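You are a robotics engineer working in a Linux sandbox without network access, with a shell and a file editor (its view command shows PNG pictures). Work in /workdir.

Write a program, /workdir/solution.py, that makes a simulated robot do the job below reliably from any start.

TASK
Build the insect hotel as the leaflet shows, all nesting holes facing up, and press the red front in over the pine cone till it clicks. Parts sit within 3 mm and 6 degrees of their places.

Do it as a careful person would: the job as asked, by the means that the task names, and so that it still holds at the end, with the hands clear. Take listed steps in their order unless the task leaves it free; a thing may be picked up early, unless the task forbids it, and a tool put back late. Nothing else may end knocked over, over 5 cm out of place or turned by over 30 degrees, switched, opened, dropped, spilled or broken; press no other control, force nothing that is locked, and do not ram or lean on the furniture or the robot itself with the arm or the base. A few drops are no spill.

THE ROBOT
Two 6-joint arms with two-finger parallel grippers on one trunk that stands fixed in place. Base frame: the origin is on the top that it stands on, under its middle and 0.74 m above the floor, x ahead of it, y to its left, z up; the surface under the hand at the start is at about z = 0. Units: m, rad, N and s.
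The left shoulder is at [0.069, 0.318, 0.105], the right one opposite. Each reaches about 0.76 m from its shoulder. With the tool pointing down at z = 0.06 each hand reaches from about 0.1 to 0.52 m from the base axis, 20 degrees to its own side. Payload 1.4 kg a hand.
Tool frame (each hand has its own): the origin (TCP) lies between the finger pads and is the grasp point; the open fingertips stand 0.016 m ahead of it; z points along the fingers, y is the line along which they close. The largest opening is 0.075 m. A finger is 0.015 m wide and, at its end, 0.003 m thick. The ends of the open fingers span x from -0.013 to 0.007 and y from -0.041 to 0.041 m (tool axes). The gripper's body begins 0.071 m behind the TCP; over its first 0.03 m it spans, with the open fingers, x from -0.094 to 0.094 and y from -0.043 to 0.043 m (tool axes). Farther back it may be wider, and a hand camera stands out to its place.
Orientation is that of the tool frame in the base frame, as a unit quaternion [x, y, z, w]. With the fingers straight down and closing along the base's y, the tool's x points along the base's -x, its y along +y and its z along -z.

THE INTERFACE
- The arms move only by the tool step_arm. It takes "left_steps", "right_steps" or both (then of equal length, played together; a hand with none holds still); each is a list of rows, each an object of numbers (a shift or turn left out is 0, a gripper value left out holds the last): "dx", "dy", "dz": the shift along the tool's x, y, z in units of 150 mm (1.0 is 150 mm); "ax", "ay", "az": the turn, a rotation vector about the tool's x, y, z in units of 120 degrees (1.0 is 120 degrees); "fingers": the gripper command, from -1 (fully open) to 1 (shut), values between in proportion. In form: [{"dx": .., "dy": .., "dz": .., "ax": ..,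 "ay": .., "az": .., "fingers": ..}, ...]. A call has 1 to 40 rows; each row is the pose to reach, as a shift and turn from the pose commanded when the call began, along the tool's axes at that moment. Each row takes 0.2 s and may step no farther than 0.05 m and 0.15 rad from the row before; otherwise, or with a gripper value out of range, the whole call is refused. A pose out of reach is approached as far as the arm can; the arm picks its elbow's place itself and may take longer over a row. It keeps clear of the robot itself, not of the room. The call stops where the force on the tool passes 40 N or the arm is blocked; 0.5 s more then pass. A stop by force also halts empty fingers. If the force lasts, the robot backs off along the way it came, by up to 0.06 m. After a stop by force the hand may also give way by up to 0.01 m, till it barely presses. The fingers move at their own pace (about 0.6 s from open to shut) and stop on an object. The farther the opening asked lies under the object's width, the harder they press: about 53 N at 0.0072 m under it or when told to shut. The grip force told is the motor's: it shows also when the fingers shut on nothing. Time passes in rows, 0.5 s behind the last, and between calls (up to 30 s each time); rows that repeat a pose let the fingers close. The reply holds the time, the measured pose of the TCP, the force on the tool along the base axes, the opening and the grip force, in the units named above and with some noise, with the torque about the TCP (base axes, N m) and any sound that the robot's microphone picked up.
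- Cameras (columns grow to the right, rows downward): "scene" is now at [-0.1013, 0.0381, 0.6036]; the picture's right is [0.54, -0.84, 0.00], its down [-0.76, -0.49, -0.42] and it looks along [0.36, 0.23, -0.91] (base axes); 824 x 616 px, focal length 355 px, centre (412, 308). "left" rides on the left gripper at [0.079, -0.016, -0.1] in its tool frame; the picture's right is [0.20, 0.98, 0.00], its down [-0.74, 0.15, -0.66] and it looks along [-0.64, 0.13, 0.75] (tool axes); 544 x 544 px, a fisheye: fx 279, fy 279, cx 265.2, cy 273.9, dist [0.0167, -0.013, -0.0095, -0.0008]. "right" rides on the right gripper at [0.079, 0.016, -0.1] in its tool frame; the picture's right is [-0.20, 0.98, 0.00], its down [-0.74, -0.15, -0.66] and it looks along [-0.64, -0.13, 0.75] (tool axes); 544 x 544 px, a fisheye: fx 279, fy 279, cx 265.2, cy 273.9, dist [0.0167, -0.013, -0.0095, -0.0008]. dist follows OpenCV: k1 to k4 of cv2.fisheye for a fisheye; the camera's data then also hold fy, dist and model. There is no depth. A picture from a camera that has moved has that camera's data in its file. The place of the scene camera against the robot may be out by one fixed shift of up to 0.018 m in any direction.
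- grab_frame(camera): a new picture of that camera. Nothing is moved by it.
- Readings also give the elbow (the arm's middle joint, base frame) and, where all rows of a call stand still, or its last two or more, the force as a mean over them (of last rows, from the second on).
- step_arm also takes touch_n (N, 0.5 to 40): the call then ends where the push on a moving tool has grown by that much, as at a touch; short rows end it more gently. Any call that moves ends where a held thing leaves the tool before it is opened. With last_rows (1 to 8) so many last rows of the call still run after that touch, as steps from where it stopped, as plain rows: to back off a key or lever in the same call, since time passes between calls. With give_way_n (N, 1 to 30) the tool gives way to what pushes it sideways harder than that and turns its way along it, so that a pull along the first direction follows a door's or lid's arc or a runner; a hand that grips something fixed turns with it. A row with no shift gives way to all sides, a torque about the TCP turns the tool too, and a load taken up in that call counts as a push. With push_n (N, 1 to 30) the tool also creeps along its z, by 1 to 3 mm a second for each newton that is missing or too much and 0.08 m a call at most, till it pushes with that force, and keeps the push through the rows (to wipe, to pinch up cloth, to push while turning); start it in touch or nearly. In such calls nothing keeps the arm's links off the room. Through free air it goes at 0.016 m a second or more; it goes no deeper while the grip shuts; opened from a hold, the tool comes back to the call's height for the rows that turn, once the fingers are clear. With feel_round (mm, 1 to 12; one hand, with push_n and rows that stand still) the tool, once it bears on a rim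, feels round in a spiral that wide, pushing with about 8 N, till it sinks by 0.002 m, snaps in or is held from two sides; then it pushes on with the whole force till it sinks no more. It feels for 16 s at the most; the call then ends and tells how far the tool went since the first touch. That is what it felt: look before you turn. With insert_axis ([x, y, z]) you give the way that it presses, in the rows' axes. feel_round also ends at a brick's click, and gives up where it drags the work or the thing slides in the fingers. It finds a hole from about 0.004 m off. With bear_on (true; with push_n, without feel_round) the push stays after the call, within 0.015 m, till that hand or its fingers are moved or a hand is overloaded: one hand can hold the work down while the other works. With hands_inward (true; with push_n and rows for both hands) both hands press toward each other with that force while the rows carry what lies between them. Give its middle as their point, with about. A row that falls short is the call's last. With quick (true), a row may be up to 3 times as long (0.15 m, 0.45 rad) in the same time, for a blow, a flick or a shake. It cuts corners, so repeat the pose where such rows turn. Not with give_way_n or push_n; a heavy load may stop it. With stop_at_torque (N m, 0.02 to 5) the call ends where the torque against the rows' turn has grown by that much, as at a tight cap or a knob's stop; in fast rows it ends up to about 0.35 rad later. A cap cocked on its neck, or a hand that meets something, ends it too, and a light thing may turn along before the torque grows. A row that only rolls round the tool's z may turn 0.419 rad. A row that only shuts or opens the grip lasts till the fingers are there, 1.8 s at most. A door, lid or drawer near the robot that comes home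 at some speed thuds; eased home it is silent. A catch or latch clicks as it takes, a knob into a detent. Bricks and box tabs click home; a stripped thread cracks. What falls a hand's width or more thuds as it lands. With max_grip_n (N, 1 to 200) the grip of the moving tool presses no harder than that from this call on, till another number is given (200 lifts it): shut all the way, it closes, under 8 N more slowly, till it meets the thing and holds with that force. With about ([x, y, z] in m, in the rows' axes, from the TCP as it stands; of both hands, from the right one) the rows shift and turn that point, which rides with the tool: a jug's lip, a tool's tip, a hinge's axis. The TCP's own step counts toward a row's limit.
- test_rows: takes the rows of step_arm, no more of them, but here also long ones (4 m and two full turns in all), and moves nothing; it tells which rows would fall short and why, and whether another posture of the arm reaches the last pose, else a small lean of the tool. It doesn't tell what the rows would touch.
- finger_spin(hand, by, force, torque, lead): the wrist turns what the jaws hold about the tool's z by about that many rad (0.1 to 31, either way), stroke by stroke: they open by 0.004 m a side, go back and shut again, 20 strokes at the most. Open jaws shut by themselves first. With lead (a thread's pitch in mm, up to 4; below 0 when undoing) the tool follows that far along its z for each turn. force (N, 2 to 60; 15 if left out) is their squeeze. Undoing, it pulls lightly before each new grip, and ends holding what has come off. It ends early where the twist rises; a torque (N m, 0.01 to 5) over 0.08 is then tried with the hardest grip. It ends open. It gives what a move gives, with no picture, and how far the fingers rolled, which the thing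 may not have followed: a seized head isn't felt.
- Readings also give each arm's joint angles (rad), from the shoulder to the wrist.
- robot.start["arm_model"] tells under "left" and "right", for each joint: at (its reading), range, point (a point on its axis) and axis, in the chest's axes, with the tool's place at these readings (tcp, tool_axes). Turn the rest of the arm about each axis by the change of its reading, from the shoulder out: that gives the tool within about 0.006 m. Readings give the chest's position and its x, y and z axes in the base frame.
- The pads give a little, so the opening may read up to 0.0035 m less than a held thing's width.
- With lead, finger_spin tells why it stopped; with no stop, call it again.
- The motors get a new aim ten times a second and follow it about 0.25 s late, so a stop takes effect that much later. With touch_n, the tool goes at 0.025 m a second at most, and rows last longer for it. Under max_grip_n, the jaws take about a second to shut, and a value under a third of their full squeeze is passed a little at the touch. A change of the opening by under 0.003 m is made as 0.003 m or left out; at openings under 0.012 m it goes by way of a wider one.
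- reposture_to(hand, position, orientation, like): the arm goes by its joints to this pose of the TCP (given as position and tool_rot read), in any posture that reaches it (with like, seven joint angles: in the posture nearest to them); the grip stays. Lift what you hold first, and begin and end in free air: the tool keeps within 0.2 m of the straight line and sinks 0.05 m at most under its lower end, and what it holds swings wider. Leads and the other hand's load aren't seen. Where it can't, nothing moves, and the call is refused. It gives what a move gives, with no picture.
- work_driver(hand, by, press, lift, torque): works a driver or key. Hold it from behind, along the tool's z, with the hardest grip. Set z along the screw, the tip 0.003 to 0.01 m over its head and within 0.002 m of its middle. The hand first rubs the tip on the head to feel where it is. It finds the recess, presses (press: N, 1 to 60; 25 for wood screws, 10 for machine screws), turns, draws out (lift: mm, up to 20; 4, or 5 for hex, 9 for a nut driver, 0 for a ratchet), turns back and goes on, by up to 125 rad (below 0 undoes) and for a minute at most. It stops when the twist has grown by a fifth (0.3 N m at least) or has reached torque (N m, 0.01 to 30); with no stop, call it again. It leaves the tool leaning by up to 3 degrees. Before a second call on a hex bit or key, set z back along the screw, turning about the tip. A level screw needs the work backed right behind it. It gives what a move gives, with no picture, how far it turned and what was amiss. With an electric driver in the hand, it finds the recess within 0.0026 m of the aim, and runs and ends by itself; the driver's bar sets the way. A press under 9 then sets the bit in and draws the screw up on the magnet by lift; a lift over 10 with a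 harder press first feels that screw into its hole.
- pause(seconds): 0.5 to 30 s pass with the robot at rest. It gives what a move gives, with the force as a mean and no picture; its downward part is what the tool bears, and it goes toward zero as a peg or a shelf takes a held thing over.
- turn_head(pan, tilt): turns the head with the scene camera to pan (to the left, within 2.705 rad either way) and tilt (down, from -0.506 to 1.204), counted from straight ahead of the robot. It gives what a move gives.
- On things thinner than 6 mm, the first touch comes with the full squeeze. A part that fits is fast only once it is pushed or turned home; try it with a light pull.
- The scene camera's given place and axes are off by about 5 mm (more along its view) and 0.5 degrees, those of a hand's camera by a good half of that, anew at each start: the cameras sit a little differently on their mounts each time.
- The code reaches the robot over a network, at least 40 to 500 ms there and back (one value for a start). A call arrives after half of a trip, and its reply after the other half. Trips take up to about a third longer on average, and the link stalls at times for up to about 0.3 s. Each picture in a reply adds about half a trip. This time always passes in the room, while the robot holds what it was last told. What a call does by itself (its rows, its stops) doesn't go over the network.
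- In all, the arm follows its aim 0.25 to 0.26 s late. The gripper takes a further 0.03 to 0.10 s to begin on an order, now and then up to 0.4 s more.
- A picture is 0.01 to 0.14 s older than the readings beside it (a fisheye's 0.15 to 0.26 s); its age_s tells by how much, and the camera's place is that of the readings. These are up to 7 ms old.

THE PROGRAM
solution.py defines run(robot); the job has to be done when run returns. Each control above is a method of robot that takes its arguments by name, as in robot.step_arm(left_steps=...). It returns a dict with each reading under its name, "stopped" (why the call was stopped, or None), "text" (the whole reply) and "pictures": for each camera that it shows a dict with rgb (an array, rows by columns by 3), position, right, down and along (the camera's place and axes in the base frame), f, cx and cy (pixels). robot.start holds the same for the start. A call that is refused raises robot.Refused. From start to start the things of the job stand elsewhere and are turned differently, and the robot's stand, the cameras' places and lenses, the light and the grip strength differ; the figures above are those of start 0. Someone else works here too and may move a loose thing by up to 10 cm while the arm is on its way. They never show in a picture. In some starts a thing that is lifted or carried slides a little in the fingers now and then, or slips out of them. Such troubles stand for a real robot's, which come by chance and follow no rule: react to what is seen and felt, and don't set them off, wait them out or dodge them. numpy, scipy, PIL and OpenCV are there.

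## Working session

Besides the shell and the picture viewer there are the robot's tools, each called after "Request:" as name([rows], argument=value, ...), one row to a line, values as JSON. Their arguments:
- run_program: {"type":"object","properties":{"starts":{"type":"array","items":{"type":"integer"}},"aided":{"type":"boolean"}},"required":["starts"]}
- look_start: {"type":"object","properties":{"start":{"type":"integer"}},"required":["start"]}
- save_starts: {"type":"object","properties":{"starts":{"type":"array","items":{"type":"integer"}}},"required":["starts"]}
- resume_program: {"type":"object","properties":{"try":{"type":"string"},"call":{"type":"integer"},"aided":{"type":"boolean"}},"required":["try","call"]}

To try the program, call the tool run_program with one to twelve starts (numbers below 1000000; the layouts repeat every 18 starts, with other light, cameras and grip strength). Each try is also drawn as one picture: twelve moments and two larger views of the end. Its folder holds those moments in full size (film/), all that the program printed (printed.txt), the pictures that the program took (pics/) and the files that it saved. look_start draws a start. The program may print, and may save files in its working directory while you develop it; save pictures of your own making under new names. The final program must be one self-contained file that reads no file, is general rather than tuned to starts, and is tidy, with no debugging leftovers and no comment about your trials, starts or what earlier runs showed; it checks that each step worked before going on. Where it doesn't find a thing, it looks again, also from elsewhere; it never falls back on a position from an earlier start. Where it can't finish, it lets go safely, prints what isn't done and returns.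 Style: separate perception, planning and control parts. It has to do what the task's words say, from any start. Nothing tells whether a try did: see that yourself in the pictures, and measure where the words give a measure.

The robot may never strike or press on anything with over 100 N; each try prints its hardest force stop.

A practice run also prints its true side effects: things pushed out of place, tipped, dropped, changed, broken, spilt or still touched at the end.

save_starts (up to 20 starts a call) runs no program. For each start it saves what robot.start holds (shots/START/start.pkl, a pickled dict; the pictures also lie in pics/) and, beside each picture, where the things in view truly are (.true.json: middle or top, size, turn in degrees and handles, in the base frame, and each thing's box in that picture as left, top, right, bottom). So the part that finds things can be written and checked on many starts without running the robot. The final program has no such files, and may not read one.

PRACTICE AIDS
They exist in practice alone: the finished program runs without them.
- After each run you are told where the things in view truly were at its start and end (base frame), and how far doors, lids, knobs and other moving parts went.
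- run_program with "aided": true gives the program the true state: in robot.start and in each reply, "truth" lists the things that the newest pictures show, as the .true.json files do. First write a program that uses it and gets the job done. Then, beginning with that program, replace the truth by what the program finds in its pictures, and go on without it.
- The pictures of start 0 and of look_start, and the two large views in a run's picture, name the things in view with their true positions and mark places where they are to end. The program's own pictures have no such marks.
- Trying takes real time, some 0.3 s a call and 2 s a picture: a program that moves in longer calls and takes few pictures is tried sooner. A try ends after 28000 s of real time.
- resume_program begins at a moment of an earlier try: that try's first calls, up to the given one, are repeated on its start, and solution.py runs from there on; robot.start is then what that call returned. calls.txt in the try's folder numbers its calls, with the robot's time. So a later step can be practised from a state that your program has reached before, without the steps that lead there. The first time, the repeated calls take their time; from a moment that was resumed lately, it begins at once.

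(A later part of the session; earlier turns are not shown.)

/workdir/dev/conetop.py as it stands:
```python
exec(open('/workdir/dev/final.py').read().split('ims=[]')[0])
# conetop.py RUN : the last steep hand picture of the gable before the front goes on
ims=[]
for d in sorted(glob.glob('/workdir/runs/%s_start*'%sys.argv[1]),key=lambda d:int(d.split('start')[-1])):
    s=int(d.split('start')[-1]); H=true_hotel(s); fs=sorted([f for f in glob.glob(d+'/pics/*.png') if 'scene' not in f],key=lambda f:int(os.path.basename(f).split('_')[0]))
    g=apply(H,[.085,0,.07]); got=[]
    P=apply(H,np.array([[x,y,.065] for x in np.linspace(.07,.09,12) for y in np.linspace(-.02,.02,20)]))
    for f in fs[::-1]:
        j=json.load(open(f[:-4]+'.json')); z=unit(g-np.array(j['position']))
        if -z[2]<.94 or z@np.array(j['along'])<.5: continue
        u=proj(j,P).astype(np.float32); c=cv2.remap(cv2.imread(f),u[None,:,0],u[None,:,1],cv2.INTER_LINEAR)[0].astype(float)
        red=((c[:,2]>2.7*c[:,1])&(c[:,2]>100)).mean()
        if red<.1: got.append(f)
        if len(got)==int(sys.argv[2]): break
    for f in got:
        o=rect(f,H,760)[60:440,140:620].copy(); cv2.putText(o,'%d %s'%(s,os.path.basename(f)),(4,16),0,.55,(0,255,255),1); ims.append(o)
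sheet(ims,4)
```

View /workdir/view/a.png

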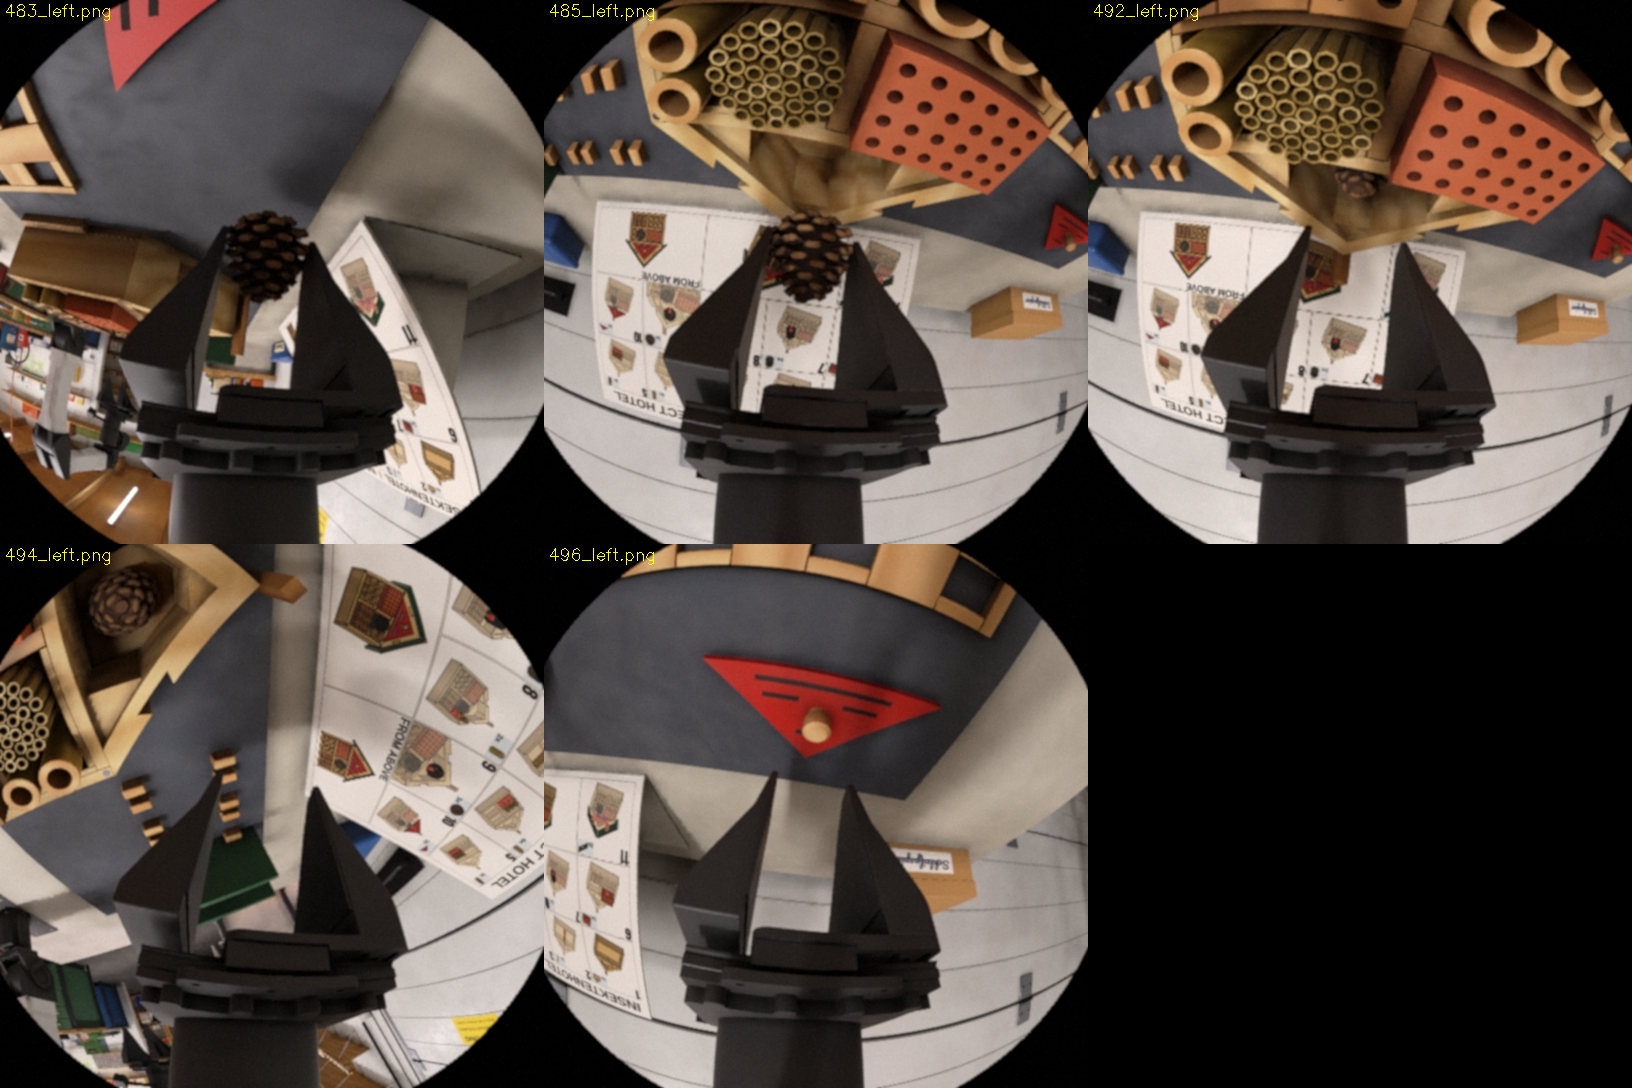

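Request:
run_program(starts=[159,160,161,163,164,165,166,167,168,169])

```text
start 159: the program ran to its end; ended at 1716 s after 604 calls; force stops 0; side effects: none; picture: runs/043_start159/film.png
truly, at the start (base frame, m): short divider middle [0.4, -0.145, 0.038], turned 0.0 degrees; long divider middle [0.4, -0.205, 0.038], turned 0.0 degrees; bamboo tube middle [0.224, 0.41, 0.046], turned 102.0 degrees; bamboo tube middle [0.174, 0.315, 0.012], turned -83.0 degrees; bamboo tube middle [0.151, 0.213, 0.034], turned 89.0 degrees; bamboo tube middle [0.185, 0.142, 0.034], turned 49.0 degrees; bamboo tube middle [0.305, 0.37, 0.046], turned 110.0 degrees; bamboo tube middle [0.305, 0.31, 0.046], turned 160.0 degrees; bamboo tube middle [0.305, 0.25, 0.046], turned -150.0 degrees; bamboo tube middle [0.305, 0.19, 0.046], turned -100.0 degrees; drilled block middle [0.179, -0.215, 0.039], turned 53.0 degrees; drilled block middle [0.165, -0.075, 0.034], turned -128.0 degrees; drilled block middle [0.271, -0.196, 0.046], turned -145.0 degrees; nesting brick middle [0.173, -0.283, 0.034], turned -89.0 degrees; reed bundle middle [0.385, 0.19, 0.046], turned -90.0 degrees; pine cone middle [0.458, 0.195, 0.033], turned -90.0 degrees
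truly, at the end (base frame, m): short divider middle [0.294, 0.02, 0.046], turned 0.0 degrees; long divider middle [0.294, 0.02, 0.046], turned 90.0 degrees; bamboo tube middle [0.277, 0.061, 0.054], turned -96.0 degrees; bamboo tube middle [0.336, -0.048, 0.054], turned 160.0 degrees; bamboo tube middle [0.311, -0.048, 0.054], turned -33.0 degrees; bamboo tube middle [0.277, 0.086, 0.054], turned 44.0 degrees; bamboo tube middle [0.252, 0.062, 0.054], turned -10.0 degrees; bamboo tube middle [0.252, 0.036, 0.054], turned 101.0 degrees; bamboo tube middle [0.277, 0.036, 0.054], turned 165.0 degrees; bamboo tube middle [0.251, 0.086, 0.054], turned -95.0 degrees; drilled block middle [0.264, 0.001, 0.054], turned -90.0 degrees; drilled block middle [0.265, -0.023, 0.054], turned -90.0 degrees; drilled block middle [0.264, -0.048, 0.054], turned -90.0 degrees; nesting brick middle [0.323, 0.061, 0.054], turned -90.0 degrees; reed bundle middle [0.323, -0.009, 0.054], turned -178.0 degrees; roof board middle [0.401, -0.035, 0.053], turned -135.0 degrees

start 160: the program ran to its end; ended at 1737 s after 623 calls; force stops 0; side effects: none; picture: runs/043_start160/film.png
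truly, at the start (base frame, m): short divider middle [0.4, -0.195, 0.038], turned 0.0 degrees; long divider middle [0.4, -0.255, 0.038], turned 0.0 degrees; bamboo tube middle [0.191, 0.255, 0.034], turned -8.0 degrees; bamboo tube middle [0.194, 0.311, 0.034], turned 28.0 degrees; bamboo tube middle [0.186, 0.048, 0.034], turned 33.0 degrees; bamboo tube middle [0.16, 0.151, 0.012], turned -77.0 degrees; bamboo tube middle [0.331, 0.414, 0.012], turned 4.0 degrees; bamboo tube middle [0.305, 0.26, 0.046], turned 160.0 degrees; bamboo tube middle [0.35, 0.198, 0.046], turned 31.0 degrees; bamboo tube middle [0.305, 0.14, 0.046], turned -100.0 degrees; drilled block middle [0.171, -0.232, 0.034], turned -154.0 degrees; drilled block middle [0.158, -0.173, 0.012], turned 111.0 degrees; drilled block middle [0.252, -0.31, 0.046], turned -90.0 degrees; nesting brick middle [0.271, -0.443, 0.044], turned 117.0 degrees; reed bundle middle [0.383, 0.119, 0.046], turned 79.0 degrees; pine cone middle [0.461, 0.124, 0.033], turned 60.0 degrees
truly, at the end (base frame, m): short divider middle [0.295, -0.03, 0.046], turned 0.0 degrees; long divider middle [0.295, -0.03, 0.046], turned 90.0 degrees; bamboo tube middle [0.253, 0.013, 0.054], turned 7.0 degrees; bamboo tube middle [0.277, 0.012, 0.054], turned 75.0 degrees; bamboo tube middle [0.278, 0.037, 0.054], turned 2.0 degrees; bamboo tube middle [0.337, -0.098, 0.054], turned -176.0 degrees; bamboo tube middle [0.311, -0.098, 0.054], turned -95.0 degrees; bamboo tube middle [0.278, -0.014, 0.054], turned 78.0 degrees; bamboo tube middle [0.252, 0.037, 0.054], turned 123.0 degrees; bamboo tube middle [0.252, -0.013, 0.054], turned -138.0 degrees; drilled block middle [0.264, -0.073, 0.054], turned -90.0 degrees; drilled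 block middle [0.265, -0.049, 0.054], turned -90.0 degrees; drilled block middle [0.265, -0.097, 0.054], turned 90.0 degrees; nesting brick middle [0.325, 0.011, 0.054], turned -90.0 degrees; reed bundle middle [0.325, -0.06, 0.054], turned 96.0 degrees; roof board middle [0.402, 0.022, 0.053], turned -46.0 degrees

start 161: the program ran to its end; ended at 1705 s after 599 calls; force stops 0; side effects: none; picture: runs/043_start161/film.png
truly, at the start (base frame, m): short divider middle [0.4, -0.145, 0.038], turned 0.0 degrees; long divider middle [0.4, -0.205, 0.038], turned 0.0 degrees; bamboo tube middle [0.217, 0.414, 0.046], turned 28.0 degrees; bamboo tube middle [0.149, 0.038, 0.034], turned -76.0 degrees; bamboo tube middle [0.152, 0.304, 0.034], turned 122.0 degrees; bamboo tube middle [0.305, 0.37, 0.046], turned 110.0 degrees; bamboo tube middle [0.353, 0.309, 0.046], turned -16.0 degrees; bamboo tube middle [0.305, 0.25, 0.046], turned -150.0 degrees; bamboo tube middle [0.48, 0.252, 0.046], turned -99.0 degrees; drilled block middle [0.151, -0.212, 0.034], turned 22.0 degrees; drilled block middle [0.157, -0.066, 0.034], turned 158.0 degrees; drilled block middle [0.282, -0.147, 0.046], turned 96.0 degrees; nesting brick middle [0.227, -0.304, 0.046], turned -22.0 degrees; reed bundle middle [0.385, 0.19, 0.046], turned -90.0 degrees; pine cone middle [0.465, 0.168, 0.033], turned -97.0 degrees; roof board middle [0.4, -0.274, 0.052], turned 0.0 degrees
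truly, at the end (base frame, m): short divider middle [0.295, 0.019, 0.046], turned 0.0 degrees; long divider middle [0.295, 0.019, 0.046], turned 90.0 degrees; bamboo tube middle [0.276, 0.086, 0.054], turned -103.0 degrees; bamboo tube middle [0.312, -0.048, 0.054], turned 133.0 degrees; bamboo tube middle [0.253, 0.036, 0.054], turned -25.0 degrees; bamboo tube middle [0.337, -0.047, 0.054], turned 161.0 degrees; bamboo tube middle [0.252, 0.086, 0.054], turned 143.0 degrees; bamboo tube middle [0.278, 0.036, 0.054], turned -21.0 degrees; bamboo tube middle [0.278, 0.062, 0.054], turned 154.0 degrees; bamboo tube middle [0.252, 0.063, 0.054], turned -125.0 degrees; drilled block middle [0.265, 0.001, 0.054], turned -90.0 degrees; drilled block middle [0.265, -0.024, 0.054], turned 90.0 degrees; drilled block middle [0.264, -0.048, 0.054], turned 90.0 degrees; nesting brick middle [0.324, 0.061, 0.054], turned 89.0 degrees; reed bundle middle [0.323, -0.01, 0.054], turned -91.0 degrees; roof board middle [0.402, 0.072, 0.053], turned -45.0 degrees
Stopped: no roof board is to be found within reach. Not put in: roof board.

start 163: the program ran to its end; ended at 1837 s after 651 calls; force stops 0; side effects: none; picture: runs/043_start163/film.png
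truly, at the start (base frame, m): short divider middle [0.4, 0.055, 0.038], turned 0.0 degrees; long divider middle [0.4, -0.005, 0.038], turned 0.0 degrees; bamboo tube middle [0.164, 0.567, 0.034], turned 38.0 degrees; bamboo tube middle [0.233, 0.613, 0.046], turned 91.0 degrees; bamboo tube middle [0.164, 0.478, 0.012], turned 90.0 degrees; bamboo tube middle [0.17, 0.422, 0.012], turned -88.0 degrees; bamboo tube middle [0.342, 0.611, 0.046], turned -37.0 degrees; bamboo tube middle [0.533, 0.525, 0.012], turned 90.0 degrees; bamboo tube middle [0.305, 0.45, 0.046], turned -150.0 degrees; bamboo tube middle [0.288, 0.082, 0.046], turned 119.0 degrees; drilled block middle [0.145, 0.121, 0.034], turned -174.0 degrees; drilled block middle [0.176, 0.2, 0.034], turned -41.0 degrees; drilled block middle [0.158, -0.019, 0.034], turned -170.0 degrees; nesting brick middle [0.244, -0.166, 0.046], turned 66.0 degrees; reed bundle middle [0.367, 0.363, 0.046], turned -137.0 degrees; pine cone middle [0.444, 0.356, 0.033], turned -112.0 degrees
truly, at the end (base frame, m): short divider middle [0.295, 0.22, 0.046], turned 0.0 degrees; long divider middle [0.295, 0.22, 0.046], turned -90.0 degrees; bamboo tube middle [0.252, 0.237, 0.054], turned -34.0 degrees; bamboo tube middle [0.277, 0.286, 0.054], turned 56.0 degrees; bamboo tube middle [0.312, 0.152, 0.054], turned -144.0 degrees; bamboo tube middle [0.278, 0.262, 0.054], turned 107.0 degrees; bamboo tube middle [0.277, 0.237, 0.054], turned -92.0 degrees; bamboo tube middle [0.336, 0.153, 0.054], turned 36.0 degrees; bamboo tube middle [0.254, 0.262, 0.054], turned 105.0 degrees; bamboo tube middle [0.252, 0.286, 0.054], turned 125.0 degrees; drilled block middle [0.265, 0.153, 0.054], turned 90.0 degrees; drilled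 block middle [0.265, 0.203, 0.054], turned 90.0 degrees; drilled block middle [0.265, 0.177, 0.054], turned -90.0 degrees; nesting brick middle [0.324, 0.262, 0.054], turned 90.0 degrees; reed bundle middle [0.323, 0.191, 0.054], turned -127.0 degrees; roof board middle [0.402, 0.273, 0.053], turned -45.0 degrees
Not sure that it sits in its place: a pine cone.

start 164: the program ran to its end; ended at 1263 s after 473 calls; force stops 0; side effects: none; picture: runs/043_start164/film.png
truly, at the start (base frame, m): short divider middle [0.4, -0.145, 0.038], turned 0.0 degrees; long divider middle [0.4, -0.205, 0.038], turned 0.0 degrees; bamboo tube middle [0.257, 0.412, 0.046], turned 51.0 degrees; bamboo tube middle [0.189, 0.415, 0.034], turned -8.0 degrees; bamboo tube middle [0.174, 0.2, 0.034], turned 145.0 degrees; bamboo tube middle [0.173, 0.28, 0.034], turned 15.0 degrees; bamboo tube middle [0.489, 0.289, 0.046], turned 45.0 degrees; bamboo tube middle [0.305, 0.31, 0.046], turned 160.0 degrees; bamboo tube middle [0.401, 0.256, 0.046], turned 26.0 degrees; bamboo tube middle [0.305, 0.19, 0.046], turned -100.0 degrees; drilled block middle [0.163, -0.123, 0.034], turned 162.0 degrees; drilled block middle [0.162, -0.026, 0.034], turned 11.0 degrees; drilled block middle [0.188, -0.197, 0.034], turned -26.0 degrees; nesting brick middle [0.218, -0.398, 0.042], turned 86.0 degrees; reed bundle middle [0.379, 0.158, 0.046], turned -77.0 degrees; pine cone middle [0.458, 0.195, 0.033], turned -90.0 degrees
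truly, at the end (base frame, m): short divider middle [0.294, 0.02, 0.046], turned 0.0 degrees; long divider middle [0.294, 0.02, 0.046], turned 90.0 degrees; bamboo tube middle [0.252, 0.037, 0.054], turned 63.0 degrees; bamboo tube middle [0.252, 0.061, 0.054], turned -101.0 degrees; bamboo tube middle [0.311, -0.047, 0.054], turned 33.0 degrees; bamboo tube middle [0.337, -0.047, 0.054], turned 52.0 degrees; bamboo tube middle [0.277, 0.061, 0.054], turned 15.0 degrees; bamboo tube middle [0.275, 0.085, 0.054], turned 69.0 degrees; bamboo tube middle [0.277, 0.037, 0.054], turned -36.0 degrees; bamboo tube middle [0.251, 0.086, 0.054], turned -155.0 degrees; drilled block middle [0.264, -0.023, 0.054], turned 90.0 degrees; drilled block middle [0.265, 0.003, 0.054], turned 90.0 degrees; drilled block middle [0.264, -0.047, 0.054], turned 90.0 degrees; nesting brick middle [0.324, 0.062, 0.054], turned -90.0 degrees; reed bundle middle [0.325, -0.009, 0.054], turned -48.0 degrees; roof board middle [0.401, 0.073, 0.053], turned -45.0 degrees

start 165: the program ran to its end; ended at 1252 s after 491 calls; force stops 0; side effects: none; picture: runs/043_start165/film.png
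truly, at the start (base frame, m): short divider middle [0.4, -0.145, 0.038], turned 0.0 degrees; long divider middle [0.4, -0.205, 0.038], turned 0.0 degrees; bamboo tube middle [0.164, 0.316, 0.034], turned -5.0 degrees; bamboo tube middle [0.193, 0.013, 0.034], turned -16.0 degrees; bamboo tube middle [0.173, 0.107, 0.034], turned -147.0 degrees; bamboo tube middle [0.375, 0.435, 0.034], turned 80.0 degrees; bamboo tube middle [0.332, 0.417, 0.046], turned -77.0 degrees; bamboo tube middle [0.339, 0.249, 0.046], turned -88.0 degrees; bamboo tube middle [0.305, 0.19, 0.046], turned -100.0 degrees; drilled block middle [0.269, -0.129, 0.046], turned -5.0 degrees; drilled block middle [0.175, -0.068, 0.034], turned -159.0 degrees; drilled block middle [0.172, -0.143, 0.034], turned -96.0 degrees; nesting brick middle [0.215, -0.27, 0.046], turned 56.0 degrees; reed bundle middle [0.385, 0.19, 0.046], turned -90.0 degrees; pine cone middle [0.469, 0.187, 0.033], turned 16.0 degrees; roof board middle [0.4, -0.274, 0.052], turned 0.0 degrees
truly, at the end (base frame, m): short divider middle [0.295, 0.019, 0.046], turned 0.0 degrees; long divider middle [0.294, 0.019, 0.046], turned 90.0 degrees; bamboo tube middle [0.311, -0.048, 0.054], turned 177.0 degrees; bamboo tube middle [0.336, -0.048, 0.054], turned -175.0 degrees; bamboo tube middle [0.278, 0.086, 0.054], turned 8.0 degrees; bamboo tube middle [0.252, 0.086, 0.054], turned -33.0 degrees; bamboo tube middle [0.253, 0.062, 0.054], turned 60.0 degrees; bamboo tube middle [0.278, 0.062, 0.054], turned -171.0 degrees; bamboo tube middle [0.252, 0.037, 0.054], turned -135.0 degrees; bamboo tube middle [0.278, 0.036, 0.054], turned -44.0 degrees; drilled block middle [0.264, -0.047, 0.054], turned 90.0 degrees;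 drilled block middle [0.264, -0.023, 0.054], turned -90.0 degrees; drilled block middle [0.264, 0.001, 0.054], turned -90.0 degrees; nesting brick middle [0.325, 0.061, 0.054], turned 89.0 degrees; reed bundle middle [0.323, -0.009, 0.054], turned -63.0 degrees; roof board middle [0.402, 0.072, 0.053], turned -46.0 degrees

start 166: the program ran to its end; ended at 1772 s after 650 calls; force stops 0; side effects: none; picture: runs/043_start166/film.png
truly, at the start (base frame, m): short divider middle [0.4, -0.045, 0.038], turned 0.0 degrees; long divider middle [0.4, -0.105, 0.038], turned 0.0 degrees; bamboo tube middle [0.197, 0.483, 0.034], turned -164.0 degrees; bamboo tube middle [0.15, 0.121, 0.034], turned 101.0 degrees; bamboo tube middle [0.188, 0.211, 0.034], turned 52.0 degrees; bamboo tube middle [0.488, 0.388, 0.046], turned -5.0 degrees; bamboo tube middle [0.404, 0.563, 0.012], turned 0.0 degrees; bamboo tube middle [0.357, 0.378, 0.046], turned 179.0 degrees; bamboo tube middle [0.305, 0.29, 0.046], turned -100.0 degrees; drilled block middle [0.168, -0.11, 0.034], turned 103.0 degrees; drilled block middle [0.18, 0.062, 0.039], turned 110.0 degrees; drilled block middle [0.257, -0.115, 0.046], turned -10.0 degrees; nesting brick middle [0.181, -0.223, 0.041], turned -10.0 degrees; reed bundle middle [0.376, 0.267, 0.046], turned 29.0 degrees; pine cone middle [0.458, 0.295, 0.033], turned -90.0 degrees; roof board middle [0.4, -0.174, 0.052], turned 0.0 degrees
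truly, at the end (base frame, m): short divider middle [0.295, 0.12, 0.046], turned 0.0 degrees; long divider middle [0.294, 0.12, 0.046], turned 90.0 degrees; bamboo tube middle [0.253, 0.163, 0.054], turned 32.0 degrees; bamboo tube middle [0.335, 0.053, 0.054], turned -13.0 degrees; bamboo tube middle [0.252, 0.137, 0.054], turned 109.0 degrees; bamboo tube middle [0.278, 0.137, 0.054], turned -11.0 degrees; bamboo tube middle [0.277, 0.161, 0.054], turned -28.0 degrees; bamboo tube middle [0.311, 0.053, 0.054], turned -104.0 degrees; bamboo tube middle [0.252, 0.187, 0.054], turned 101.0 degrees; bamboo tube middle [0.277, 0.186, 0.054], turned -160.0 degrees; drilled block middle [0.265, 0.077, 0.054], turned 90.0 degrees; drilled block middle [0.264, 0.053, 0.054], turned -90.0 degrees; drilled block middle [0.265, 0.103, 0.054], turned -90.0 degrees; nesting brick middle [0.324, 0.161, 0.054], turned -90.0 degrees; reed bundle middle [0.323, 0.091, 0.054], turned 18.0 degrees; roof board middle [0.401, 0.173, 0.053], turned -45.0 degrees

start 167: the program ran to its end; ended at 1861 s after 647 calls; force stops 0; side effects: none; picture: runs/043_start167/film.png
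truly, at the start (base frame, m): short divider middle [0.4, -0.145, 0.038], turned 0.0 degrees; long divider middle [0.4, -0.205, 0.038], turned 0.0 degrees; bamboo tube middle [0.165, 0.315, 0.012], turned -90.0 degrees; bamboo tube middle [0.15, 0.097, 0.034], turned -106.0 degrees; bamboo tube middle [0.173, 0.153, 0.012], turned 91.0 degrees; bamboo tube middle [0.301, 0.463, 0.012], turned -179.0 degrees; bamboo tube middle [0.305, 0.31, 0.046], turned 160.0 degrees; bamboo tube middle [0.305, 0.25, 0.046], turned -150.0 degrees; bamboo tube middle [0.305, 0.19, 0.046], turned -100.0 degrees; drilled block middle [0.166, -0.027, 0.034], turned 60.0 degrees; drilled block middle [0.165, -0.207, 0.025], turned 93.0 degrees; drilled block middle [0.145, 0.044, 0.034], turned 104.0 degrees; nesting brick middle [0.243, -0.44, 0.025], turned 11.0 degrees; reed bundle middle [0.375, 0.199, 0.046], turned -172.0 degrees; pine cone middle [0.458, 0.195, 0.033], turned -90.0 degrees; roof board middle [0.4, -0.274, 0.052], turned 0.0 degrees
truly, at the end (base frame, m): short divider middle [0.295, 0.021, 0.046], turned 1.0 degrees; long divider middle [0.295, 0.021, 0.046], turned 91.0 degrees; bamboo tube middle [0.252, 0.061, 0.054], turned -146.0 degrees; bamboo tube middle [0.339, -0.046, 0.054], turned 11.0 degrees; bamboo tube middle [0.277, 0.087, 0.054], turned 163.0 degrees; bamboo tube middle [0.312, -0.046, 0.054], turned 12.0 degrees; bamboo tube middle [0.278, 0.063, 0.054], turned 18.0 degrees; bamboo tube middle [0.252, 0.037, 0.054], turned 130.0 degrees; bamboo tube middle [0.278, 0.037, 0.054], turned -103.0 degrees; bamboo tube middle [0.251, 0.087, 0.054], turned -76.0 degrees; drilled block middle [0.266, -0.022, 0.054], turned 91.0 degrees; drilled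 block middle [0.266, 0.002, 0.054], turned 91.0 degrees; drilled block middle [0.266, -0.046, 0.054], turned 91.0 degrees; nesting brick middle [0.324, 0.062, 0.054], turned 91.0 degrees; reed bundle middle [0.324, -0.008, 0.054], turned 105.0 degrees; roof board middle [0.403, -0.032, 0.053], turned -134.0 degrees

start 168: the program ran to its end; ended at 1578 s after 554 calls; force stops 0; side effects: none; picture: runs/043_start168/film.png
truly, at the start (base frame, m): short divider middle [0.4, -0.345, 0.038], turned 0.0 degrees; long divider middle [0.4, -0.405, 0.038], turned 0.0 degrees; bamboo tube middle [0.166, 0.201, 0.012], turned 91.0 degrees; bamboo tube middle [0.193, 0.147, 0.034], turned 140.0 degrees; bamboo tube middle [0.172, 0.067, 0.012], turned -86.0 degrees; bamboo tube middle [0.145, -0.079, 0.034], turned 90.0 degrees; bamboo tube middle [0.298, 0.218, 0.046], turned 97.0 degrees; bamboo tube middle [0.393, 0.123, 0.046], turned -161.0 degrees; bamboo tube middle [0.403, 0.071, 0.046], turned 84.0 degrees; bamboo tube middle [0.305, -0.01, 0.046], turned -100.0 degrees; drilled block middle [0.278, -0.381, 0.046], turned 52.0 degrees; drilled block middle [0.165, -0.46, 0.034], turned 33.0 degrees; drilled block middle [0.189, -0.169, 0.034], turned -170.0 degrees; nesting brick middle [0.217, -0.575, 0.046], turned 168.0 degrees; reed bundle middle [0.387, 0.003, 0.046], turned 82.0 degrees; pine cone middle [0.461, 0.019, 0.033], turned 91.0 degrees
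truly, at the end (base frame, m): short divider middle [0.295, -0.18, 0.046], turned 0.0 degrees; long divider middle [0.294, -0.181, 0.046], turned 90.0 degrees; bamboo tube middle [0.335, -0.247, 0.054], turned -108.0 degrees; bamboo tube middle [0.278, -0.164, 0.054], turned 146.0 degrees; bamboo tube middle [0.311, -0.247, 0.054], turned 122.0 degrees; bamboo tube middle [0.278, -0.114, 0.054], turned 103.0 degrees; bamboo tube middle [0.277, -0.14, 0.054], turned -5.0 degrees; bamboo tube middle [0.253, -0.139, 0.054], turned 126.0 degrees; bamboo tube middle [0.252, -0.164, 0.054], turned 54.0 degrees; bamboo tube middle [0.253, -0.114, 0.054], turned -70.0 degrees; drilled block middle [0.265, -0.199, 0.054], turned -90.0 degrees; drilled block middle [0.264, -0.223, 0.054], turned 90.0 degrees; drilled block middle [0.265, -0.247, 0.054], turned 90.0 degrees; nesting brick middle [0.325, -0.138, 0.054], turned -90.0 degrees; reed bundle middle [0.325, -0.21, 0.054], turned 4.0 degrees; roof board middle [0.402, -0.234, 0.053], turned -135.0 degrees
truly, parts that move: garage door second panel turns from -150 (shut) to 150 (open) degrees: -0 at the start, -0 to -0 on the way, -0 at the end

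start 169: the program ran to its end; ended at 1557 s after 582 calls; force stops 0; side effects: none; picture: runs/043_start169/film.png
truly, at the start (base frame, m): short divider middle [0.4, 0.055, 0.038], turned 0.0 degrees; long divider middle [0.4, -0.005, 0.038], turned 0.0 degrees; bamboo tube middle [0.245, 0.57, 0.046], turned -90.0 degrees; bamboo tube middle [0.189, 0.577, 0.034], turned 83.0 degrees; bamboo tube middle [0.212, 0.361, 0.046], turned -50.0 degrees; bamboo tube middle [0.158, 0.432, 0.034], turned 146.0 degrees; bamboo tube middle [0.277, 0.664, 0.012], turned -177.0 degrees; bamboo tube middle [0.536, 0.557, 0.012], turned -90.0 degrees; bamboo tube middle [0.288, 0.344, 0.046], turned 21.0 degrees; bamboo tube middle [0.305, 0.39, 0.046], turned -100.0 degrees; drilled block middle [0.154, 0.213, 0.034], turned 153.0 degrees; drilled block middle [0.248, 0.057, 0.046], turned -111.0 degrees; drilled block middle [0.161, 0.077, 0.034], turned 140.0 degrees; nesting brick middle [0.174, -0.08, 0.04], turned -132.0 degrees; reed bundle middle [0.373, 0.364, 0.046], turned -122.0 degrees; pine cone middle [0.458, 0.395, 0.033], turned -90.0 degrees
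truly, at the end (base frame, m): short divider middle [0.294, 0.22, 0.046], turned 0.0 degrees; long divider middle [0.294, 0.22, 0.046], turned -90.0 degrees; bamboo tube middle [0.252, 0.262, 0.054], turned 77.0 degrees; bamboo tube middle [0.251, 0.286, 0.054], turned 11.0 degrees; bamboo tube middle [0.278, 0.237, 0.054], turned -60.0 degrees; bamboo tube middle [0.276, 0.261, 0.054], turned -3.0 degrees; bamboo tube middle [0.312, 0.153, 0.054], turned -138.0 degrees; bamboo tube middle [0.338, 0.153, 0.054], turned -146.0 degrees; bamboo tube middle [0.277, 0.286, 0.054], turned -63.0 degrees; bamboo tube middle [0.252, 0.236, 0.054], turned -129.0 degrees; drilled block middle [0.264, 0.203, 0.054], turned -90.0 degrees; drilled block middle [0.265, 0.153, 0.054], turned -90.0 degrees; drilled block middle [0.265, 0.177, 0.054], turned -90.0 degrees; nesting brick middle [0.324, 0.262, 0.054], turned 90.0 degrees; reed bundle middle [0.323, 0.191, 0.054], turned -117.0 degrees; roof board middle [0.401, 0.274, 0.052], turned -45.0 degrees
```

```bash
cd /workdir
python dev/conetop.py 043 1; cp view/a.png view/b.png; python dev/final.py 043
```

```text
(no output)
```

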